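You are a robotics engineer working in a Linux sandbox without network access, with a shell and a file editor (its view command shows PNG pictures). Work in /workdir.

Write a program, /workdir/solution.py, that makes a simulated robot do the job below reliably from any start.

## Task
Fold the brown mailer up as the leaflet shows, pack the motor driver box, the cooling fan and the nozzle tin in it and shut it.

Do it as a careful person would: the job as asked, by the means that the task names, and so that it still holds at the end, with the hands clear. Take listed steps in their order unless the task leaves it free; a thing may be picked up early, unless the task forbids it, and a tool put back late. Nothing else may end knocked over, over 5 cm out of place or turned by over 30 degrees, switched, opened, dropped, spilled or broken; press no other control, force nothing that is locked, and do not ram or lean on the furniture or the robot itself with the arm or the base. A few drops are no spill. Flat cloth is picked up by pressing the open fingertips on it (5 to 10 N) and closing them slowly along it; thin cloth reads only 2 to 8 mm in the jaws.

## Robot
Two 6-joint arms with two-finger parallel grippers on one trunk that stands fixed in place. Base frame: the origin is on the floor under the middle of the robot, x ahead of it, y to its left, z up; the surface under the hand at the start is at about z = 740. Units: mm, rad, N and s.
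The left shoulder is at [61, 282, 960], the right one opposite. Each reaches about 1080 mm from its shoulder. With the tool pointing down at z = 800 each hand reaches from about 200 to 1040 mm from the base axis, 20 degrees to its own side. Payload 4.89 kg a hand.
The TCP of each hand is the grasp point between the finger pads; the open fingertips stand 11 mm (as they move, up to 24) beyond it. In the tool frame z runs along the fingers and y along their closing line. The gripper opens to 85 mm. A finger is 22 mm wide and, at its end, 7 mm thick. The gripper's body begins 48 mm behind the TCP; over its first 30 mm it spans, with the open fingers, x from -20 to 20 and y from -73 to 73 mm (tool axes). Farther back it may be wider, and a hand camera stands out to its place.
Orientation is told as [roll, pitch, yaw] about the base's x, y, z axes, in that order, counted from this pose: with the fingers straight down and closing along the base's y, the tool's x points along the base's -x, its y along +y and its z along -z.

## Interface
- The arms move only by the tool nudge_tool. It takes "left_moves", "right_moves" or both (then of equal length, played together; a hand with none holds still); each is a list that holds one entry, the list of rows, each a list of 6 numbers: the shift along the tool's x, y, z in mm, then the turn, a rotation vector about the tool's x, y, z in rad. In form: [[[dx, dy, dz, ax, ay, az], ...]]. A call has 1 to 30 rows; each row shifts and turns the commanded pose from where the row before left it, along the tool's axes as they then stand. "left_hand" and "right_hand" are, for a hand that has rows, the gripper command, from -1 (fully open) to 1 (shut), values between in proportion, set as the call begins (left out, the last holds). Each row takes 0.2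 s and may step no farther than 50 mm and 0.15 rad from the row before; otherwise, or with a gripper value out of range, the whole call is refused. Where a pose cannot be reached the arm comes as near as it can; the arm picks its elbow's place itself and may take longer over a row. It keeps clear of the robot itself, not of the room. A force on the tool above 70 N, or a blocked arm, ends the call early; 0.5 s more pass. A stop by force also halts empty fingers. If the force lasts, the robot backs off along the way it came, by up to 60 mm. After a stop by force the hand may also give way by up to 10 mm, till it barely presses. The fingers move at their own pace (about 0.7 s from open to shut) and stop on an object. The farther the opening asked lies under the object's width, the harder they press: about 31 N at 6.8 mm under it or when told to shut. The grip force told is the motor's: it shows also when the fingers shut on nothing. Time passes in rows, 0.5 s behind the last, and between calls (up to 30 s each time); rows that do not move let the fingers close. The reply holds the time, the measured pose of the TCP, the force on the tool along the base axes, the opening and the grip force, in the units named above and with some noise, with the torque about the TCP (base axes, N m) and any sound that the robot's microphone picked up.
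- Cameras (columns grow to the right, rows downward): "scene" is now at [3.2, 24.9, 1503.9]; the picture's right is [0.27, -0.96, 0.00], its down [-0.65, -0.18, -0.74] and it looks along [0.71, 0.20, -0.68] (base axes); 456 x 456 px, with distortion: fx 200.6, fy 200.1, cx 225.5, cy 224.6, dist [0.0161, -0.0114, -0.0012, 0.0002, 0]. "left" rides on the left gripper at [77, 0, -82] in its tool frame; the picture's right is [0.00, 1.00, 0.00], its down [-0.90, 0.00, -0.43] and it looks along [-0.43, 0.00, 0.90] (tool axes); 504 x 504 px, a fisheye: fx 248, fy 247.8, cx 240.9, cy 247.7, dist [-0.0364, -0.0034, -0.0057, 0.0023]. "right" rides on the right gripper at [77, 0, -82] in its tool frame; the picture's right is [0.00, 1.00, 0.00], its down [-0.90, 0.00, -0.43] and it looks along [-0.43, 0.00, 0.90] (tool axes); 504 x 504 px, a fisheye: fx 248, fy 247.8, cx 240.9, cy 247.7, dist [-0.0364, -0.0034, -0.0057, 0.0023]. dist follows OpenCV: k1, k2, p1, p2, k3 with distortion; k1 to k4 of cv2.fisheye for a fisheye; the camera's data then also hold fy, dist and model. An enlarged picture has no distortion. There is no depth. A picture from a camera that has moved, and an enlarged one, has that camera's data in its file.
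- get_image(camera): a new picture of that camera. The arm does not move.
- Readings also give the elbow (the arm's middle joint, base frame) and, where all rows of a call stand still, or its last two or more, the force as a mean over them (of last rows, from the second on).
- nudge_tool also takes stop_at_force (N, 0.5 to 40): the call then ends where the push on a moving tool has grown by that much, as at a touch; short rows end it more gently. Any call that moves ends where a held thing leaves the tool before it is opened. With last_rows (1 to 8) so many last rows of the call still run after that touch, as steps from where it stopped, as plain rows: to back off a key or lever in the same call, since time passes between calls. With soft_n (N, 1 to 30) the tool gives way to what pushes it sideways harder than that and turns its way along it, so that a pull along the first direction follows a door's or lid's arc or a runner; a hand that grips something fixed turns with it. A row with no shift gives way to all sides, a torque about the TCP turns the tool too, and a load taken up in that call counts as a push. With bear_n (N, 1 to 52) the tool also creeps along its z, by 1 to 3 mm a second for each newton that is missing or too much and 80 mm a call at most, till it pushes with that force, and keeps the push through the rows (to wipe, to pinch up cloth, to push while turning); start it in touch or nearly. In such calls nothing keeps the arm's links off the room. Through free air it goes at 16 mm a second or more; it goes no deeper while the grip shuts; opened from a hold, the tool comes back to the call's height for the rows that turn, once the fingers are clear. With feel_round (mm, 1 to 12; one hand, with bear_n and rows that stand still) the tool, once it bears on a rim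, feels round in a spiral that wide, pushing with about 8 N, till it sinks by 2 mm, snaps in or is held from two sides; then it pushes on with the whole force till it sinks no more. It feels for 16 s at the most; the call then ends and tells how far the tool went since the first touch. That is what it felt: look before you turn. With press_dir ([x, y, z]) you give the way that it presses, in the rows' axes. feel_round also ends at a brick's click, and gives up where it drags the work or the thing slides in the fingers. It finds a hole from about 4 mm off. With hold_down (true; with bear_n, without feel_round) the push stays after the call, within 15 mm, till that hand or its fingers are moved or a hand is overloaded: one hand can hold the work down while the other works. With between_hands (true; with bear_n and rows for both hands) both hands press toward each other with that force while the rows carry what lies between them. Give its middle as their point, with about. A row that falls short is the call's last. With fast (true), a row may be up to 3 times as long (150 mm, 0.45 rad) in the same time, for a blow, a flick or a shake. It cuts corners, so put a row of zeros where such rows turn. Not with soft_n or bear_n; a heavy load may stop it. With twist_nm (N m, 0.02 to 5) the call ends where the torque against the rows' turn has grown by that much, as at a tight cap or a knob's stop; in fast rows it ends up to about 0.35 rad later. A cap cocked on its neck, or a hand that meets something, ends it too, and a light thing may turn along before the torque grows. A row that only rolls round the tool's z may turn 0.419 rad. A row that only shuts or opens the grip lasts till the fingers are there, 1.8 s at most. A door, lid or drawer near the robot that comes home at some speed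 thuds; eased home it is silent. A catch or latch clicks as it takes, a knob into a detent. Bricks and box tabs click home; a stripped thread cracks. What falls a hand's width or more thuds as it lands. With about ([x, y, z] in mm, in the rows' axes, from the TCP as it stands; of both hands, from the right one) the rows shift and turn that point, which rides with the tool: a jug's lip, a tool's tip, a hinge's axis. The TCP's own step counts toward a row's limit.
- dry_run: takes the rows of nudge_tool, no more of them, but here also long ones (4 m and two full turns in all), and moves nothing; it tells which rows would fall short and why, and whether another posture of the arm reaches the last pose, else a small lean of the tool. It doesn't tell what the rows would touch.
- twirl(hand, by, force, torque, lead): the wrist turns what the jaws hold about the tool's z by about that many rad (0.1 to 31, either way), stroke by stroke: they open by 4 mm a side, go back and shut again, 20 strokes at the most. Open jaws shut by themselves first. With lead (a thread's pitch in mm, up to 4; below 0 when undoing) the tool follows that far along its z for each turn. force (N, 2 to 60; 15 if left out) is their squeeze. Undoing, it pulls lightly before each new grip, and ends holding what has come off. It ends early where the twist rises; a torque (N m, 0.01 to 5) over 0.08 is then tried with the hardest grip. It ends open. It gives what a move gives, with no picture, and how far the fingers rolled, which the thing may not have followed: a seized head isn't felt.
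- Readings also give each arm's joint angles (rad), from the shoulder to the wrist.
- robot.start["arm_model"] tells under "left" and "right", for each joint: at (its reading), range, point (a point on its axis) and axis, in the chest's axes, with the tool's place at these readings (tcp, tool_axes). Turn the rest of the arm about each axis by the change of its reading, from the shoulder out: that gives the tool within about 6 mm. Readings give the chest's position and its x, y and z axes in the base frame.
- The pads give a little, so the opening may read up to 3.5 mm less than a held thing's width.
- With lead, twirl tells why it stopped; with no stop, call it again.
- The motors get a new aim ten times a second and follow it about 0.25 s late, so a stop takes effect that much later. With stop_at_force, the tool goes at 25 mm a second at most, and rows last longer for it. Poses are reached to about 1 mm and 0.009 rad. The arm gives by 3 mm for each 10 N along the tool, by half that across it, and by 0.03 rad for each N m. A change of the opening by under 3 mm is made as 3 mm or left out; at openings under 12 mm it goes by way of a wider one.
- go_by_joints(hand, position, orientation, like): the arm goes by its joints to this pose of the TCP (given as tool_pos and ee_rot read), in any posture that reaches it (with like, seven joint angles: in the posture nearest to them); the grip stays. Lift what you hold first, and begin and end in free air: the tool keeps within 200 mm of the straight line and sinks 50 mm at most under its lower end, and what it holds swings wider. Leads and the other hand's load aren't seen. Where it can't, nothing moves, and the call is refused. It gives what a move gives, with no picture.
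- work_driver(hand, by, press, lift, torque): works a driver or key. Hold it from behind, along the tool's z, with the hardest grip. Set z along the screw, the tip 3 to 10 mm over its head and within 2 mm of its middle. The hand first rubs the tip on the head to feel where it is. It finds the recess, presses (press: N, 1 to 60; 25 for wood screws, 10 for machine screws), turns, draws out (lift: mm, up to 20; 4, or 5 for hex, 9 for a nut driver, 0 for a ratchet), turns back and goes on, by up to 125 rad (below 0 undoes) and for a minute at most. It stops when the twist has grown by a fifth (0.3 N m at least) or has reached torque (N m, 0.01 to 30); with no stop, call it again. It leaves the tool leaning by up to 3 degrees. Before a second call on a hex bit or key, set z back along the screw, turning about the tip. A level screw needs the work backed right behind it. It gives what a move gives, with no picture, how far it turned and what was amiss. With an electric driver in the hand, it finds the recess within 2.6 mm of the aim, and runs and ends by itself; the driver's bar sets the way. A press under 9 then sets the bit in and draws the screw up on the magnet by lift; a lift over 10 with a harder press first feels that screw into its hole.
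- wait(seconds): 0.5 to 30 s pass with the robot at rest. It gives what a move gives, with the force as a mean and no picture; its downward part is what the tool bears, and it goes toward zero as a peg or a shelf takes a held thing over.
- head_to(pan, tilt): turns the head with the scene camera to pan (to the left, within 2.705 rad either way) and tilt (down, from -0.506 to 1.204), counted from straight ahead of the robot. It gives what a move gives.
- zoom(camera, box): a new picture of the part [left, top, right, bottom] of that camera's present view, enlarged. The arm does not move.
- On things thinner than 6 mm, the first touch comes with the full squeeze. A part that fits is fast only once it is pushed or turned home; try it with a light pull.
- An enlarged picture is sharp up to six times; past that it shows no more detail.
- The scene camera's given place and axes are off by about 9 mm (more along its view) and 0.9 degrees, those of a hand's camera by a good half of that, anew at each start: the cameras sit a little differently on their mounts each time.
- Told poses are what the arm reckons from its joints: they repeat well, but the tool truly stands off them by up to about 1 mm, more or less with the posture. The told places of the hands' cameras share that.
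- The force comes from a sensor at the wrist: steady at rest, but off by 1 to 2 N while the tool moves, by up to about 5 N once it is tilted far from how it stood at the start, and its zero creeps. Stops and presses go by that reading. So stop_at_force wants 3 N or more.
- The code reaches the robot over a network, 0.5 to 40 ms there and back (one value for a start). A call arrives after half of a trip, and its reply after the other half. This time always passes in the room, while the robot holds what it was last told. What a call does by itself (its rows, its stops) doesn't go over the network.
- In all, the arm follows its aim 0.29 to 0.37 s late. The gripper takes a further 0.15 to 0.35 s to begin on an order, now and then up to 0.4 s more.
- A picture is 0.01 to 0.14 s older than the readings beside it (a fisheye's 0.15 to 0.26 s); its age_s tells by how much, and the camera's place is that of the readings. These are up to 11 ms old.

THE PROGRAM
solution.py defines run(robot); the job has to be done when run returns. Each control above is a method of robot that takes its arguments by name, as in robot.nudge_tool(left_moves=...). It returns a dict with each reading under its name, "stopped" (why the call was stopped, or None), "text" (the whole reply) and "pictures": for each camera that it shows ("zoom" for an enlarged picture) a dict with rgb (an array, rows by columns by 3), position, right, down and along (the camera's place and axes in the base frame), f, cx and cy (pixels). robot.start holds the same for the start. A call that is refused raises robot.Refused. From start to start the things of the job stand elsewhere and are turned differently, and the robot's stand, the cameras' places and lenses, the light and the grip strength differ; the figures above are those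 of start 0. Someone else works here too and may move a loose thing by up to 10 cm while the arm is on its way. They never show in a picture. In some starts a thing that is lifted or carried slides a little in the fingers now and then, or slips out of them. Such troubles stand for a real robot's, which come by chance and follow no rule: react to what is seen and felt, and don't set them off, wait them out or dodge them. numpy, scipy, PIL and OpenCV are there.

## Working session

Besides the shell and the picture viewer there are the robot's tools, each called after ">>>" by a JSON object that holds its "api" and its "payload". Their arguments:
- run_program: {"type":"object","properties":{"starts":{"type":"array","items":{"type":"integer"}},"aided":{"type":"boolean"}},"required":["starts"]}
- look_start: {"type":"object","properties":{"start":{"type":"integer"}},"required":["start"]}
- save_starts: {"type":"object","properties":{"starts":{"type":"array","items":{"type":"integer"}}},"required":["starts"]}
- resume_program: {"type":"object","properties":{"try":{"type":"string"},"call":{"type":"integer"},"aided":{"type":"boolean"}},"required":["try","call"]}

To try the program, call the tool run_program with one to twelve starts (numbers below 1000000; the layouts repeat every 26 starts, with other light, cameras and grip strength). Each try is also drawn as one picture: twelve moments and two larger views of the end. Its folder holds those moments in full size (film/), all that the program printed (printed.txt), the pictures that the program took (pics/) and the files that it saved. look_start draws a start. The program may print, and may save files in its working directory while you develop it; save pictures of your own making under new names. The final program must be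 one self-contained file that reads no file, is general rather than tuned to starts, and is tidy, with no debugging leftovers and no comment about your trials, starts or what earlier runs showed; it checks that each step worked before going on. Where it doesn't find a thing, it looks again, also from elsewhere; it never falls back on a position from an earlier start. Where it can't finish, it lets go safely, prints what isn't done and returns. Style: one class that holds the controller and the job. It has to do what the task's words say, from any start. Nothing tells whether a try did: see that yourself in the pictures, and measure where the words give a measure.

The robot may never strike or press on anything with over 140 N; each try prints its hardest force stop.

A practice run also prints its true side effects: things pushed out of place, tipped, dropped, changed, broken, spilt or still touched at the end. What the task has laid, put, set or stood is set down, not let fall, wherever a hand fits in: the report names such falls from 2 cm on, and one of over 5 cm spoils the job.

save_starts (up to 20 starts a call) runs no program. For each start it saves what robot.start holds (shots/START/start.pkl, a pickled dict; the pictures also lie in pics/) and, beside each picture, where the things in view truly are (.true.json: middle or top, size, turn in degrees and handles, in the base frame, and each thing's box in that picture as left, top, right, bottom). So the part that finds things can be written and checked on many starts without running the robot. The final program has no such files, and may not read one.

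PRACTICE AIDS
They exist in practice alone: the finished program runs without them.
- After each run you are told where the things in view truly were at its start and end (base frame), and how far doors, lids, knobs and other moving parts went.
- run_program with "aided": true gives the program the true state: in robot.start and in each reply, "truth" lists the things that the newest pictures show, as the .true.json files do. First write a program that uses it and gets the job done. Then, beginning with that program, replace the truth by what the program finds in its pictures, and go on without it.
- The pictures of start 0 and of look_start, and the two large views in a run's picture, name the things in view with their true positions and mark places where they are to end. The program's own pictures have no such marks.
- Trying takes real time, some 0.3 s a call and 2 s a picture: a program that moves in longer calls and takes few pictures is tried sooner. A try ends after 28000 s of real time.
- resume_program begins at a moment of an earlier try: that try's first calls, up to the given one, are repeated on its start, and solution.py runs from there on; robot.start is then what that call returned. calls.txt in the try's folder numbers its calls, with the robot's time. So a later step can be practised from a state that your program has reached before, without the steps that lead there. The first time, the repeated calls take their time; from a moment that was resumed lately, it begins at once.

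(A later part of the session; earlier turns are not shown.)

```bash
cd /workdir; ls; ls runs | tail -20; wc -l dev/*.py | tail -40
```

```text
dev
pics
runs
shots
solution.py
start0
050_start29
050_start31
050_start33
050_start34
050_start36
050_start37
050_start38
050_start40
050_start43
050_start53
050_start61
050_start68
051_start39
051_start44
051_start46
051_start47
051_start49
051_start50
051_start51
051_start68
    28 dev/arm.py
    24 dev/cam.py
   261 dev/core.py
    67 dev/dbg.py
    16 dev/e1.py
     9 dev/e10.py
    14 dev/e11.py
    13 dev/e12.py
    30 dev/e13.py
    11 dev/e14.py
    13 dev/e15.py
    12 dev/e16.py
    21 dev/e17.py
    14 dev/e18.py
     4 dev/e19.py
    16 dev/e2.py
    12 dev/e3.py
    33 dev/e4.py
    16 dev/e5.py
    18 dev/e6.py
    13 dev/e7.py
    29 dev/e8.py
    10 dev/e9.py
    25 dev/ev.py
   220 dev/fold.py
    81 dev/geo.py
    10 dev/ikcheck.py
   304 dev/items.py
    70 dev/lib.py
   161 dev/lid.py
    13 dev/mont.py
    23 dev/off.py
   182 dev/see.py
     5 dev/st.py
    48 dev/t.py
   125 dev/vis.py
   156 dev/vis2.py
  2107 total
```

```bash
cd /workdir; cat dev/core.py
```

```text
import contextlib
import math
import re

import cv2
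import numpy as np
from scipy.optimize import least_squares
from scipy.spatial.transform import Rotation

TABLE = 740.0
TABLE_WIDTH = 1200
WRIST = 242
HALF = 1.4
GIVE = 0.3
TRIES = 4
RIDGE = (85, 18, 71)
UP = np.array([0.0, 0, 1])
DOWN = np.diag([-1.0, 1.0, -1.0])
UPRIGHT = np.array([[0.0, -1, 0], [-1, 0, 0], [0, 0, -1]])
HAND = {1: "right", -1: "left"}
SHOULDER = {1: np.array([60.0, -420]), -1: np.array([60.0, 420])}
DRIVER, FAN, TIN = "motor driver box", "cooling fan", "nozzle tin"
ITEMS = {DRIVER: (82, 50, 17), FAN: (50, 50, 16), TIN: (45, 45, 16)}
SLOTS = {DRIVER: (-40, 3.5), FAN: (22, 27), TIN: (19, -23)}


def vec(*values):
    return np.array(values, float)


def sin(degrees):
    return math.sin(math.radians(degrees))


def cos(degrees):
    return math.cos(math.radians(degrees))


def turn(axis, degrees):
    axis = np.asarray(axis, float)
    return Rotation.from_rotvec(axis / np.linalg.norm(axis) * math.radians(degrees)).as_matrix()


def spin(degrees):
    return turn((0, 0, 1), degrees)


def attitude(roll=0.0, lean=0.0, toward=0.0):
    """Tool axes in the mailer's frame: rolled about the vertical, then the wrist leant toward an azimuth."""
    return turn((-sin(toward), cos(toward), 0), lean) @ spin(roll) @ UPRIGHT


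def tip_reach(opening):
    """How far the fingertips stand beyond the TCP."""
    return math.sqrt(57.0 ** 2 - (opening / 2 - 6.3) ** 2) - 32.95


def standoff(att, normal):
    """How far the middle of the shut fingertips is from a plane that they touch."""
    x, y, z = att.T @ -normal
    pad = 6 * abs(x) + 5 * math.hypot(x, z) - 5 * z + 6.5 * abs(y)
    return max(pad, 7.5 * abs(x) + 13 * abs(y) - 7 * z)


def within_reach(side, spot, reach):
    """The spot, drawn in toward the shoulder if it lies farther off than this."""
    way = spot[:2] - SHOULDER[side]
    return vec(*(SHOULDER[side] + way * min(1, reach / np.linalg.norm(way))), spot[2])


def mirrored(points):
    return [(-u, v) for u, v in reversed(points)]


def symmetric(half):
    return list(half) + mirrored(half)


def make_panels():
    """name: (parent, point on the crease, crease axis, outline), all on the flat blank."""
    notch = [(11 * sin(a), -125.5 + 11 * cos(a)) for a in (15, 45, 70, 90)]
    corner = [(54 + 18 * cos(a), 279 + 18 * sin(a)) for a in (0, 22, 45, 68, 90)]
    panels = {
        "base": (None, (0, 0), (1, 0, 0), symmetric([(88.3, -56.5), (88.3, 56.5)])),
        "front": ("base", (0, -56.5), (-1, 0, 0), symmetric(notch + [(85, -125.5), (85, -56.5)])),
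        "back": ("base", (0, 56.5), (1, 0, 0), symmetric([(85, 56.5), (85, 125.7)])),
        "lid": ("back", (0, 125.7), (1, 0, 0), symmetric([(77.2, 125.7), (77.2, 235.1)])),
        "tuck": ("lid", (0, 235.1), (1, 0, 0), symmetric([(72, 235.1)] + corner)),
    }
    ear = [(85, 59.3), (134, 59.3), (137.3, 62.5), (137.3, 108), (113, 122), (85, 123.5)]
    wing = [(77.2, 128.5), (87, 130), (100, 136), (115, 148), (127, 161), (137, 175), (137, 208), (77.2, 228)]
    right = {
        "front_ear": ("front", 85, [(u, -v) for u, v in reversed(ear)]),
        "back_ear": ("back", 85, ear),
        "wing": ("lid", 77.2, wing),
        "outer": ("base", 88.3, [(88.3, -58), (157.4, -58), (157.4, 58), (88.3, 58)]),
        "top": ("outer", 157.4, [(157.4, -54), (164.1, -54), (164.1, 54), (157.4, 54)]),
        "inner": ("top", 164.1, [(164.1, -54), (230.5, -50.5), (230.5, 50.5), (164.1, 54)]),
    }
    for side, hand in HAND.items():
        for name, (parent, u, outline) in right.items():
            parent = f"{hand}_{parent}" if parent in right else parent
            outline = outline if side > 0 else mirrored(outline)
            panels[f"{hand}_{name}"] = (parent, (side * u, 0), (0, -side, 0), outline)
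    return panels


PANELS = make_panels()


def fold(angles):
    """Rotation and shift of each panel from the flat blank, for these crease angles."""
    placed = {}
    for name, (parent, point, axis, _) in PANELS.items():
        if parent is None:
            placed[name] = (np.eye(3), np.zeros(3))
            continue
        rot, shift = placed[parent]
        pivot, bend = vec(*point, HALF), turn(axis, angles.get(name, 0.0))
        placed[name] = (rot @ bend, shift + rot @ (pivot - bend @ pivot))
    return placed


def on_panel(name, angles, u, v, z=HALF):
    """Where a point of the flat blank lies at these crease angles, and how its panel is turned."""
    rot, shift = fold(angles)[name]
    return rot @ vec(u, v, z) + shift, rot


def against(name, angles, u, v, att, gap=0.0):
    """Place and attitude of shut fingertips that touch the outside of a panel."""
    point, rot = on_panel(name, angles, u, v, 0)
    return point - rot[:, 2] * (standoff(att, -rot[:, 2]) + gap), att


class Setback(Exception):
    """A step did not work."""


class Motion:
    def __init__(self, robot):
        self.robot = robot
        self.reading = robot.start
        self.aim = {hand: self.pose(hand) for hand in HAND.values()}
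        self.opening = {hand: max(0.0, min(85.0, robot.start[f"{hand}_gripper_width"])) for hand in HAND.values()}
        self.origin, self.yaw, self.angles = vec(0, 0, TABLE), 0.0, {}
        self.clicks, self.locked = 0, set()
        self.mounts = {camera: np.zeros(6) for camera in ("scene", "left", "right")}
        self.wide = self.table = self.spots = self.bare = None
        self.bias = np.zeros(3)
        self.places, self.lifted, self.packed = {}, set(), set()
        self.holding, self.load = {}, None

    def pose(self, hand):
        rot = Rotation.from_euler("xyz", self.reading[f"{hand}_ee_rot"]).as_matrix() @ DOWN
        return np.array(self.reading[f"{hand}_tool_pos"], float), rot

    def rows(self, hand, path, step, pivot):
        """Rows that lead the commanded pose along the path, with the pivot on straight lines, and the pose after each."""
        pos, rot = self.aim[hand]
        rows, poses = [], []
        for goal, goal_rot, *pace in path:
            twist = Rotation.from_matrix(rot.T @ goal_rot).as_rotvec()
            begin, end = pos + rot @ pivot, goal + goal_rot @ pivot
            stride = pace[0] if pace and pace[0] else step
            way = np.linalg.norm(end - begin)
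            swing = np.linalg.norm(np.cross(twist, pivot))
            count = max(1, math.ceil(max(way / stride, (way + swing) / 49.5, np.linalg.norm(twist) / 0.148)))
            part = Rotation.from_rotvec(twist / count).as_matrix()
            for k in range(1, count + 1):
                ahead = begin + (end - begin) * k / count - rot @ part @ pivot
                rows.append([float(x) for x in (*(rot.T @ (ahead - pos)), *(twist / count))])
                pos, rot = ahead, rot @ part
                poses.append((pos, rot))
        return rows, poses

    def move(self, paths, step=45.0, openings=None, pivot=(0, 0, 0), carrying=False, **options):
        """Leads one hand or both along paths of base-frame poses."""
        plans = {hand: self.rows(hand, path, step, vec(*pivot)) for hand, path in paths.items()}
        total = max(len(rows) for rows, _ in plans.values())
        for rows, poses in plans.values():
            poses += [poses[-1]] * (total - len(rows))
            rows += [[0.0] * 6] * (total - len(rows))
        for first in range(0, total, 30):
            call = dict(options)
            for hand, (rows, _) in plans.items():
                call[f"{hand}_moves"] = [rows[first:first + 30]]
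                if first == 0 and (openings or {}).get(hand) is not None:
                    self.opening[hand] = openings[hand]
                    call[f"{hand}_hand"] = 1 - 2 * openings[hand] / 85
            self.reading = self.robot.nudge_tool(**call)
            stopped = self.reading["stopped"] or ("out of reach" if "out of reach" in self.reading["text"] else None)
            self.clicks += self.reading["text"].count("click")
            for hand, (_, poses) in plans.items():
                self.aim[hand] = self.pose(hand) if stopped else poses[min(first + 30, total) - 1]
            if stopped and "stop_at_force" in options and "left the tool" not in stopped and "reach" not in stopped:
                return True
            if stopped and (carrying or "left the tool" not in stopped):
                raise Setback(stopped)
            if stopped:
                row = re.search(r"row (\d+)", stopped)
                done = min(first + (int(row.group(1)) if row else 1), total) - 1
                return self.move({hand: poses[done:] for hand, (_, poses) in plans.items()}, 49, None, pivot, **options)

    @staticmethod
    def fingertip(side, opening, finger):
        """Tool-frame place of the fingertips' middle (finger 0) or of one pad's tip (finger 1 or -1)."""
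        return vec(0, -side * finger * opening / 2, tip_reach(opening))

    def path(self, side, points, opening=None, finger=0):
        """Base-frame poses for fingertip places and attitudes in the mailer's frame, mirrored for the left hand."""
        tip = self.fingertip(side, self.opening[HAND[side]] if opening is None else opening, finger)
        frame = spin(self.yaw) @ np.diag([float(side), 1, 1])
        poses = []
        for point, att, *pace in points:
            rot = frame @ att @ np.diag([1.0, side, 1])
            poses.append((self.origin + frame @ vec(*point) - rot @ tip, rot, *pace))
        return poses

    def go(self, side, points, opening=None, step=45.0, finger=0, **options):
        hand = HAND[side]
        pivot = self.fingertip(side, self.opening[hand] if opening is None else opening, finger)
        return self.move({hand: self.path(side, points, opening, finger)}, step, {hand: opening}, pivot, **options)

    def tip(self, side, finger=0, aimed=False):
        """Measured or commanded place of the fingertips in the mailer's frame, mirrored for the left."""
        hand = HAND[side]
        pos, rot = self.aim[hand] if aimed else self.pose(hand)
        tip = pos + rot @ self.fingertip(side, self.opening[hand], finger)
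        return vec(side, 1, 1) * (spin(self.yaw).T @ (tip - self.origin))

    def settle(self, side):
        """In free air the measured place tells where the commanded one is."""
        hand = HAND[side]
        self.aim[hand] = (self.pose(hand)[0], self.aim[hand][1])

    def width(self, side):
        return self.reading[f"{HAND[side]}_gripper_width"]

    def force(self, side):
        return vec(side, 1, 1) * (spin(self.yaw).T @ np.array(self.reading[f"{HAND[side]}_wrist_force"]))

    def bear(self, side, way, newtons, points=(), rows=0, finger=0, **options):
        """Pushes with a force in a direction of the mailer's frame, first at rest and then along the points."""
        hand = HAND[side]
        way = spin(self.yaw) @ (vec(side, 1, 1) * way)
        path = [self.aim[hand]] * rows + self.path(side, points, None, finger)
        press = [float(x) for x in self.aim[hand][1].T @ way]
        self.move({hand: path}, bear_n=newtons, press_dir=press, **options)
        pos, rot = self.aim[hand]
        self.aim[hand] = (pos + way * (way @ (self.pose(hand)[0] - pos) + GIVE * newtons), rot)

    def still(self, side, rows=1, opening=None):
        hand = HAND[side]
        self.move({hand: [self.aim[hand]] * rows}, openings={hand: opening})

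    def let_go(self, side, height=110):
        hand = HAND[side]
        self.holding.pop(side, None)
        self.move({hand: [(self.aim[hand][0] + height * UP, self.aim[hand][1])]})
        self.settle(side)
```

```bash
cd /workdir; cat dev/see.py
```

```text
class Seeing(Motion):
    @property
    def place(self):
        return vec(*self.origin[:2], self.yaw)

    def look(self, camera, centre=None, half=0):
        """A new picture; the scene camera's can be enlarged about a place."""
        if centre is None:
            picture = self.robot.get_image(camera=camera)["pictures"][camera]
        else:
            wide = {**self.wide, "frame": np.eye(3)}
            size = len(wide["rgb"])
            reach = int(np.clip(wide["f"] * half / ((centre - wide["position"]) @ wide["along"]), size / 12, size / 2 - 1))
            x, y = (int(value) for value in np.clip(pixels(wide, centre, self.mounts[camera]), reach, size - 1 - reach))
            picture = self.robot.zoom(camera=camera, box=[x - reach, y - reach, x + reach, y + reach])["pictures"]["zoom"]
        frame = np.eye(3) if camera == "scene" else self.pose(camera)[1]
        position = np.array(picture["position"]) + self.bias
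        return {**picture, "rgb": picture["rgb"].astype(np.float32), "position": position, "camera": camera, "frame": frame}

    def pause(self):
        self.reading = self.robot.wait(seconds=0.5)

    def look_at_mailer(self, half=300):
        return self.look("scene", in_base(self.place, vec(0, 60, 30)), half)

    def inboard(self, spot):
        """The shift that brings a wrist far enough from the table's ends for the forearm to miss what stands there."""
        heading, _, end = self.table
        across = vec(-sin(heading), cos(heading), 0)[:len(spot)]
        return across * (np.clip(spot @ across, end + 170, end + TABLE_WIDTH - 180) - spot @ across)

    def rest(self, *sides, ahead=10, aside=330):
        """Lifts these hands to where their cameras overlook the table on either side of the mailer."""
        heading, edge, _ = self.table
        for side in sides:
            if side in self.holding:
                self.let_go(side, 60)
            pos, rot = self.aim[HAND[side]]
            spot = spin(heading) @ vec(edge + ahead, (self.origin @ spin(heading))[1] - side * aside, TABLE + 330)
            spot += self.inboard(spot)
            lifted = within_reach(side, vec(*pos[:2], max(pos[2], TABLE + 230)), 860 + 260 * math.hypot(*rot[:2, 2]))
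            self.move({HAND[side]: [(lifted, rot), (within_reach(side, spot, 800), spin(heading) @ DOWN)]}, openings={HAND[side]: 85})

    def find_blank(self):
        """Looks for the flat blank with the head, which turns if need be."""
        pan, tilt = self.reading["head pan, tilt"]
        for aside in (0, 0.5, -0.5):
            if aside:
                self.reading = self.robot.head_to(pan=pan + aside, tilt=tilt)
            self.wide = self.look("scene")
            centre = vec(750 * math.cos(pan + aside), 750 * math.sin(pan + aside), TABLE)
            score, place = search_mailer(self.wide, self.mounts["scene"], {}, centre, 450, range(-180, 180, 5))
            if score > 0.5:
                self.origin, self.yaw = vec(*place[:2], TABLE), place[2]
                return
        raise Setback("the mailer is not in sight")

    def own_fit(self, view):
        """The blank's pose as one picture alone has it."""
        mount = self.mounts[view["camera"]]
        place = search_mailer(view, mount, {}, self.origin, 70, self.yaw + np.arange(-6, 7, 3))[1]
        return fit([view], self.mounts, place, {})[0]

    def calibrate(self):
        """Finds how the cameras sit on their mounts from pictures of the flat blank, and returns these pictures."""
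        views = [self.look_at_mailer()]
        for side, hand in HAND.items():
            middle = in_base(self.place, vec(0, 40, 0))
            dx, dy = middle[:2] - SHOULDER[side]
            bearing = math.degrees(math.atan2(dy, dx))
            reach = min(math.hypot(dx, dy), 800)
            for back, aside, height, roll in ((150, 0, 230, 0), (20, 110, 270, 70), (20, -110, 270, -70)):
                spot = vec(*SHOULDER[side], TABLE + height) + spin(bearing) @ vec(reach - back, aside, 0)
                self.move({hand: [(spot, spin(bearing + roll) @ DOWN)]})
                self.pause()
                views.append(self.look(hand))
            self.rest(side)
        views.append(self.look_at_mailer())
        own = [self.own_fit(view) for view in views]
        if np.abs(own[0] - own[-1]).max() > 2:
            raise Setback("the mailer was moved")
        edges = [find_edges(view, self.mounts[view["camera"]], place, {}, 3) for view, place in zip(views, own)]
        place, mounts = np.median(own, 0), self.mounts
        for slack in (20, 4, 1):
            place, _, mounts, _ = solve(views, edges, mounts, place, {}, (), tuple(mounts), slack)
        place, _, mounts, count = fit(views, mounts, place, {}, (), tuple(mounts), (4, 3))
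        if count < 400:
            raise Setback("the blank's outline is not clear")
        self.origin, self.yaw, self.mounts = vec(*place[:2], TABLE), place[2], mounts
        self.log(f'calibrated {count}')
        return views

    def map_table(self, views):
        self.spots = grid(self.origin, 800, 5)
        self.bare = bare_table(views, self.mounts, self.spots)
        self.table = table_frame(self.spots[self.bare > 0][:, :2])

    def overview(self):
        self.pause()
        return [self.look("left"), self.look("right")] + [self.look("scene", self.origin + (80, aside, 0), 380) for aside in (-300, 300)]

    def match(self, name, view, centre, half, step):
        mount = self.mounts[view["camera"]]
        return search_item(name, view, mount, grown(silhouette(view, mount, self.place, self.angles), 2), centre, half, step)

    def find_items(self, names, views):
        """Notes where most pictures show each of these items."""
        for name in names:
            self.places.pop(name, None)
            found = [self.match(name, view, self.origin + (60, 0, 0), 620, 4) for view in views]
            found = [hit for hit in found if hit[0] > 0.5 and all(np.linalg.norm(hit[1] - other) > 35 for other, _ in self.places.values())]
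            votes = [sum(other[0] - 0.5 for other in found if np.linalg.norm(hit[1] - other[1]) < 25) + hit[0] for hit in found]
            if found:
                self.places[name] = found[int(np.argmax(votes))][1:]

    def whereabouts(self, name):
        """Where an item lies; if that is not known, the hands look for it from several places."""
        for ahead, aside in ((10, 330), (60, 150), (160, 300), (60, 480)):
            if name not in self.places:
                self.rest(1, -1, ahead=ahead, aside=aside)
                self.find_items([name], self.overview())
        if name not in self.places:
            raise Setback(f"the {name} is not in sight")
        return self.places[name][0]

    def survey(self):
        self.move({hand: [(vec(*self.aim[hand][0][:2], TABLE + 390), self.aim[hand][1])] for hand in HAND.values()})
        self.find_blank()
        self.map_table(self.overview())
        self.rest(1, -1)
        views = self.calibrate() + self.overview()
        self.map_table(views)
        self.find_items(ITEMS, views[1:])

    def evidence(self, view):
        """1 where a picture shows card and -1 where it shows bare table; the table's brown rim is left out."""
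        heading, edge, end = self.table
        corners = oblong(edge - 200, edge + 6, end - 100, end + TABLE_WIDTH + 100)
        outline = np.linspace(corners, np.roll(corners, -1, 0), 60, endpoint=False, axis=1).reshape(-1, 3)
        counted = np.ones(view["rgb"].shape[:2], np.uint8)
        cv2.fillPoly(counted, [np.int32(pixels(view, in_base((0, 0, heading), outline), self.mounts[view["camera"]]))], 0)
        _, card, table = colours(view["rgb"])
        return counted * (card.astype(np.float32) - table)

    def agreement(self, views, angles):
        """How much more card than table the pictures show where the mailer would be."""
        return sum(float((view["evidence"] * silhouette(view, self.mounts[view["camera"]], self.place, angles)).sum()) for view in views)

    def refined(self, views, angles):
        free = [name for name, angle in angles.items() if abs(angle) > 3 and name not in self.locked]
        return fit(views, self.mounts, self.place, angles, free)

    def locate(self, **expected):
        """Measures the mailer's pose and the named creases, whose likely angles are given; returns how far it has moved."""
        self.angles.update(expected)
        self.pause()
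        views = [self.look_at_mailer(), self.look("left"), self.look("right")]
        for view in views:
            view["evidence"] = self.evidence(view)
        believed = self.place
        guess = search_mailer(views[0], self.mounts["scene"], self.angles, believed, 130, believed[2] + np.arange(-60, 61, 4))[1]
        if np.linalg.norm((guess - believed) * (1, 1, 2)) > 10:
            stayed, moved = (fit(views, self.mounts, place, self.angles) for place in (believed, guess))
            if moved[3] > 1.5 * stayed[3] + 20:
                self.origin, self.yaw = vec(*moved[0][:2], TABLE), moved[0][2]
        scanned, trials = dict(self.angles), np.arange(-60.0, 99, 3)
        for name, angle in expected.items():
            scores = [self.agreement(views, {**scanned, name: trial}) - 1.5 * abs(trial - angle) for trial in trials]
            scanned[name] = trials[np.argmax(scores)]
        place, angles, _, count = self.refined(views, self.angles)
        if any(abs(scanned[name] - angles[name]) > 4 for name in expected):
            other = self.refined(views, scanned)
            if other[3] > count + 4:
                place, angles, _, count = other
        self.origin, self.yaw = vec(*place[:2], TABLE), place[2]
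        self.angles.update({name: angles[name] for name in expected})
        self.report(views, count, expected)
        if count < 50:
            raise Setback("the mailer's outline is not clear")
        return np.linalg.norm((place - believed) * (1, 1, 2))
```

```bash
cd /workdir; cat dev/items.py
```

```text
def heading_of(rot):
    """The way a downward hand's camera faces."""
    return math.degrees(math.atan2(-rot[0, 1], rot[1, 1]))


def wrapped(degrees, period=360):
    return (degrees + period / 2) % period - period / 2


class Handling(Seeing):
    def hold(self, side, point, att, opening, newtons, via=()):
        """Presses the mailer on the table, without a sideways push that would make it creep."""
        if self.holding.get(side) == point:
            return
        if side in self.holding:
            self.let_go(side)
        u, v, z = point
        hover = ((u, v, max(90, z + 30)), att)
        self.go(side, [*via, hover], opening)
        if self.locate() > 25:
            raise Setback("the mailer was moved")
        self.go(side, [hover, ((u, v, z + 14), att, 30), ((u, v, z + 6), att, 8)])
        unloaded = self.force(side)
        self.holding[side] = point
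        self.go(side, [(point, att, 6)])
        self.bear(side, -UP, newtons, rows=5, hold_down=True)
        ease = 0.25 * (self.force(side) - unloaded) * (1, 1, 0)
        self.bear(side, -UP, newtons, [(self.tip(side, aimed=True) + ease, att)] * 3, hold_down=True)
        self.log('held', side)
        if abs(self.tip(side)[2] - z) > 6 or self.locate() > 12:
            raise Setback("the holding hand is not on its place")

    def brace(self, side):
        """Holds the tray by the top of a side wall, clear of the lid's way."""
        self.hold(side, (83.5, -10, 77), attitude(0, 70, 0), 0, 32, [((150, -15, 135), attitude(0, 60, 0))])

    @staticmethod
    def nearer_side(spot):
        return min(HAND, key=lambda side: np.linalg.norm(spot[:2] - SHOULDER[side]))

    @staticmethod
    def grip_pose(name, spot, heading, lean, height=0.0, tilt=0.0):
        """Pose of a hand that holds an item whose underside is this high above a spot of the table."""
        frame = spin(heading) @ turn((1, 0, 0), tilt)
        rot = frame @ turn((0, -1, 0), lean) @ DOWN
        pinch = vec(*spot[:2], TABLE + height) + frame[:, 2] * (12 + lean / 20)
        return pinch - rot[:, 2] * (tip_reach(ITEMS[name][1]) - 5.5), rot

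    def grip_heading(self, name, wanted):
        """A heading near the wanted one at which the jaws fit the item and miss its neighbours."""
        spot, yaw = self.places[name]

        def cost(heading):
            fingers = [spot + sign * 45 * vec(-sin(heading), cos(heading)) for sign in (1, -1)]
            gaps = [np.linalg.norm(finger - other) for key, (other, _) in self.places.items() if key != name for finger in fingers]
            return abs(heading - wanted) + 10 * max(0, 58 - min(gaps + [99]))
        return min((wanted + wrapped(yaw + k - wanted) for k in range(0, 360, {DRIVER: 180, FAN: 90, TIN: 15}[name])), key=cost)

    def slide(self, name, side, start, end, lean=0):
        """Drags an item under the shut fingertips, between two places in the mailer's frame."""
        def at(place, height):
            return (side * place[0], place[1], height), attitude(0, lean, math.degrees(math.atan2(dv, side * du)))
        (du, dv), top = end - start, ITEMS[name][2]
        self.go(side, [at(start, 150), at(start, top + 28)], 0)
        self.go(side, [at(start, top + 5)], step=6, stop_at_force=5)
        self.bear(side, -UP, 8, rows=6)
        self.go(side, [at(end, self.tip(side, aimed=True)[2])] * 3, step=3 + math.hypot(du, dv) / 20)
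        self.log('shoved', side)
        self.let_go(side, 130)

    def cramped(self, spot):
        """The shift by which an item has to leave the tray's side or the table's end for a hand to fit round it."""
        u, v = self.in_tray(spot)
        if self.locked and abs(u) < 175 and abs(v) < 150:
            return spin(self.yaw)[:2, 0] * (math.copysign(190, u) - u)
        return self.inboard(spot)

    def pick(self, name, side, wanted, lean):
        """Finds the item from close by, grips it and lifts it a little."""
        hand, width = HAND[side], ITEMS[name][1]
        height = 110
        self.rest(-side)
        for _ in range(8):
            spot, heading = self.places[name][0], self.grip_heading(name, wanted)
            above = self.grip_pose(name, spot + self.cramped(spot), heading, lean, height)
            pos, rot = self.aim[hand]
            level = max(pos[2], above[0][2])
            self.move({hand: [(vec(pos[0], pos[1], level), rot), (vec(*above[0][:2], level), above[1]), above]}, openings={hand: 76})
            self.pause()
            view = self.look(hand)
            score, seen, yaw = self.match(name, view, spot, 150, 2)
            score, seen, yaw = self.match(name, view, seen, 6, 1)
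            self.log(f'{name} {score:.2f}', item=(name, seen, yaw))
            if score < 0.55:
                raise Setback(f"the {name} is not where it was seen")
            self.places[name] = (seen, yaw)
            shift, change = self.cramped(seen), np.linalg.norm(seen - spot)
            if change < 30 and np.linalg.norm(shift) > 12:
                self.slide(name, side, self.in_tray(seen), self.in_tray(seen + 1.3 * shift), 20)
                self.places[name], height = (seen + shift, yaw), 110
            elif height < 50 and change < 8 and abs(self.grip_heading(name, heading) - heading) < 12:
                break
            else:
                height = 40 if change < 30 else 110
        else:
            raise Setback(f"the {name} does not lie still")
        heading = self.grip_heading(name, heading)
        self.move({hand: [self.grip_pose(name, seen, heading, lean, 16)]}, 15)
        if self.move({hand: [self.grip_pose(name, seen, heading, lean)]}, 6, stop_at_force=12):
            raise Setback(f"the fingers met something beside the {name}")
        self.still(side, 1, width - 9)
        if not self.holds(name, side):
            raise Setback(f"the {name} is not in the jaws")
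        self.load = (name, side, seen, heading, lean)
        self.move({hand: [self.grip_pose(name, seen, heading, lean, 24)]}, 12, carrying=True)

    def holds(self, name, side):
        return abs(self.width(side) - ITEMS[name][1]) < 5.5

    def set_down(self, spot, heading, floor=0.0, tilt=0.0, room=20):
        """Lowers the carried item till it touches, and opens the jaws."""
        name, side, _, _, lean = self.load
        hand = HAND[side]
        self.pause()
        self.move({hand: [self.grip_pose(name, spot, heading, lean, floor - 2.5, tilt)]}, 3, carrying=True, stop_at_force=4)
        early = self.pose(hand)[0][2] - self.grip_pose(name, spot, heading, lean, floor, tilt)[0][2]
        self.log(f'set {early:.1f}', side)
        if not self.holds(name, side):
            raise Setback(f"the {name} slipped out")
        if early > 22:
            raise Setback(f"the {name} came down on something")
        self.still(side, 4, ITEMS[name][1] + room)
        self.load, self.places[name] = None, (spot[:2], heading)
        self.move({hand: [self.grip_pose(name, spot, heading, lean, floor + 24, tilt)]}, 10)

    def put_back(self):
        """Sets the carried item down where it was taken."""
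        name, side, spot, heading, lean = self.load
        pos, rot = self.pose(HAND[side])
        above = self.grip_pose(name, spot, heading, lean, 90)
        if self.holds(name, side):
            way = [(vec(*pos[:2], max(pos[2], above[0][2])), rot), above, self.grip_pose(name, spot, heading, lean, 24)]
            self.move({HAND[side]: way}, 25, carrying=True)
            self.set_down(spot, heading)

    def sweep(self, goal):
        """Poses through which the blank is dragged."""
        change = vec(*(goal[:2] - self.origin[:2]), wrapped(goal[2] - self.yaw))
        count = max(1, math.ceil(max(np.linalg.norm(change[:2]) / 15, abs(change[2]) / 4)))
        return [self.place + change * k / count for k in range(count + 1)]

    def work_place(self):
        heading, edge, end = self.table
        depth, across = max(690 * cos(heading), edge + 80), np.clip(end + 570, -10, 85) - 250 * sin(heading)
        return vec(*(spin(heading) @ vec(depth, across, 0))[:2], 0.47 * heading - 100)

    def in_the_way(self, spots):
        """Which of these spots the dragged blank or the folding hands may pass over."""
        goal = self.work_place()
        u, v = np.moveaxis((spots[..., :2] - goal[:2]) @ spin(goal[2])[:2, :2], -1, 0)
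        hands = ((np.abs(u) < 320) & (v < 370)) | ((np.abs(u) < 410) & (np.abs(v) < 75))
        outlines = [np.c_[panel[3], np.zeros(len(panel[3]))] for panel in PANELS.values()]
        swept = grown(stencil([in_base(place, outline) - self.origin for place in self.sweep(goal) for outline in outlines], 900, 5), 13)
        row, column = np.moveaxis(np.clip(np.int32((spots[..., :2] - self.origin[:2]) / 5 + 180.5), 0, 360), -1, 0)
        return hands | (swept[row, column] > 0)

    def parking_spot(self, name, side):
        spots = self.spots[cv2.erode(self.bare, grown(np.pad([[1]], 12), 12)) > 0][:, :2]
        reach = np.linalg.norm(spots - SHOULDER[side], axis=1)
        good = ~self.in_the_way(spots) & (reach > 330) & (reach < 800)
        for key, (other, _) in self.places.items():
            good &= (key == name) | (np.linalg.norm(spots - other, axis=1) > 105)
        if not good.any():
            raise Setback(f"there is no room for the {name}")
        now = self.places[name][0]
        return min(spots[good], key=lambda spot: np.linalg.norm(spot - now) + 20 * np.linalg.norm(self.inboard(spot)))

    def clear_away(self, name):
        """Sets an item aside if it is in the way or hard to reach."""
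        spot = self.whereabouts(name)
        side = self.nearer_side(spot)
        dx, dy = spot - SHOULDER[side]
        if math.hypot(dx, dy) < 830 and (self.locked or not self.in_the_way(spot)):
            return
        lean = float(np.clip((math.hypot(dx, dy) - 820) / 5, 0, 36))
        self.pick(name, side, math.degrees(math.atan2(dy, dx)), lean)
        spot, heading = self.parking_spot(name, side), self.work_place()[2] + 90
        self.move({HAND[side]: [self.grip_pose(name, spot, heading, lean, 24)]}, 25, carrying=True)
        self.set_down(spot, heading)
        self.let_go(side, 90)
        self.log(f'parked {name}', item=(name, spot, heading))

    def drag(self):
        """Slides the blank, by one outer wall under the open fingertips, to where both hands reach all of it."""
        def pressing(place, height):
            return in_base(place, vec(wall, 0, 2 * HALF + tip_reach(85) + height)), spin(place[2] + flip) @ DOWN

        def awkwardness(choice):
            tips = np.array([in_base(place, oblong(choice[1], choice[1], -49, 49))[:, :2] for place in places])
            overhang = self.table[1] + 10 - (tips @ (cos(self.table[0]), sin(self.table[0]))).min()
            reach = np.linalg.norm(tips.mean(1) - SHOULDER[choice[0]], axis=1).max()
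            return reach + 4 * max(0, overhang) + 20 * max(0, reach - 890)
        for _ in range(8):
            places = self.sweep(self.work_place())
            if np.linalg.norm((places[-1] - places[0]) * (1, 0.9, 4)) < 10:
                self.rest(1, -1)
                return
            side, wall = min(((side, wall) for side in HAND for wall in (-123, 123)), key=awkwardness)
            hand, middle = HAND[side], places[len(places) // 2]
            self.rest(-side)
            dx, dy = middle[:2] - SHOULDER[side]
            flip = 0 if abs(wrapped(middle[2] - math.degrees(math.atan2(dy, dx)))) < 90 else 180
            self.move({hand: [pressing(places[0], 150)]}, openings={hand: 85})
            self.locate()
            places = self.sweep(self.work_place())
            self.move({hand: [pressing(places[0], 15), (*pressing(places[0], -3), 6)]})
            self.bear(side, -UP, 16, rows=5)
            depth = self.aim[hand][0][2] - pressing(places[0], 0)[0][2]
            start = pressing(places[0], depth)[0]
            extra = min(0.45, 25 / (abs(places[-1][2] - self.yaw) + 1))
            path = [(pos + 0.1 * (pos - start), spin(extra * (place[2] - self.yaw)) @ rot) for place in places for pos, rot in [pressing(place, depth)]]
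            self.move({hand: path + path[-1:]})
            self.origin, self.yaw = vec(*places[-1][:2], TABLE), places[-1][2]
            self.log('dragged', side)
            self.let_go(side, 200)
            self.locate()
        raise Setback("the blank does not follow the fingers")

    def in_tray(self, spot):
        return (spot[:2] - self.origin[:2]) @ spin(self.yaw)[:2, :2]

    def lay_in(self, name, side):
        """Carries an item over the wall and sets it on the tray's floor; the first one is then pushed aside."""
        def holding(u, v, height, tilted=0):
            return self.grip_pose(name, in_base(self.place, vec(u, v, 0)), self.yaw + 90, lean, height, tilted)
        hand, (u, v) = HAND[side], SLOTS[name]
        u, lean, tilt = {DRIVER: (-14, 0, 0), FAN: (u, 10, -6), TIN: (u, 0, -4)}[name]
        self.pick(name, side, self.yaw + 90, lean)
        self.locate()
        self.move({hand: [holding(side * 215, 0, 40), holding(side * 170, 0, 86)]}, 30, carrying=True)
        for _ in range(3):
            self.move({hand: [holding(u * 0.5, v * 0.8, 86, tilt)]}, 30, carrying=True)
            if self.locate() < 5:
                break
        if self.move({hand: [holding(u, v, 45, tilt), holding(u, v, 28, tilt)]}, 5, carrying=True, stop_at_force=10):
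            raise Setback(f"the {name} met the tray's wall")
        floor = 2 * HALF + ITEMS[name][1] / 2 * sin(-tilt)
        self.set_down(in_base(self.place, vec(u, v, 0)), self.yaw + 90, floor, tilt, 5)
        self.log(f'opened {name}', side, item=(name, *self.places[name]))
        if name == DRIVER:
            way = [(18, 34, 45)] * 3 + [(31, 30, 8), (31, 8, 8)] + [(SLOTS[name][0] + 38, 8, 5)] * 3 + [(8, 12, 8)]
            self.go(side, [((side * across, v, z), attitude(), pace) for across, z, pace in way], 0)
        self.move({hand: [holding(u * 0.5, v * 0.8, 110)]})

    def shove(self, name):
        """Slides an item over the tray's floor to its slot."""
        place = self.in_tray(self.places[name][0])
        side = 1 if place[0] > 0 else -1
        start = np.clip(place, (-44, -30), (44, 30))
        self.rest(1, -1)
        self.brace(-side)
        self.slide(name, side, start, np.clip(start + SLOTS[name] - place, (-44, -32), (44, 32)))
        self.rest(1, -1)

    def look_in_tray(self, side):
        """Notes the items that lie in the tray, and returns their names."""
        self.go(side, [((10, 20, 175), attitude())], 85)
        self.locate()
        view, seen = self.look(HAND[side]), []
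        for name in ITEMS:
            score, spot, yaw = search_tray(name, view, self.mounts[HAND[side]], self.place)
            self.log(f'in tray {name} {score:.2f} at {self.in_tray(spot)}', item=(name, spot, yaw))
            if score > 0.68:
                self.places[name] = (spot, yaw)
                seen.append(name)
        return seen

    def astray(self, name):
        """Whether a packed item lies off its slot or in the way of the lid's flaps."""
        spot, yaw = self.places[name]
        u, v, _ = (LOOKS[name][1][0][0] @ spin(yaw - self.yaw).T + (*self.in_tray(spot), 0)).T
        return np.abs(u).max() > 69 or v.min() < -50.5 or np.linalg.norm(self.in_tray(spot) - SLOTS[name]) > 8

    def stow(self, name):
        """Packs an item and sees that all packed so far lie where they should."""
        self.rest(*self.holding)
        side = -1 if name == DRIVER else 1
        if name in self.lifted and name in self.look_in_tray(side):
            self.packed.add(name)
        if name not in self.packed:
            self.rest(side)
            self.clear_away(name)
            side = self.nearer_side(self.whereabouts(name))
            self.lifted.add(name)
            self.lay_in(name, side)
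            self.packed.add(name)
        for _ in range(TRIES):
            stray = [item for item in self.look_in_tray(side) if self.astray(item)]
            if not stray:
                break
            self.shove(stray[0])
        self.rest(side)
```

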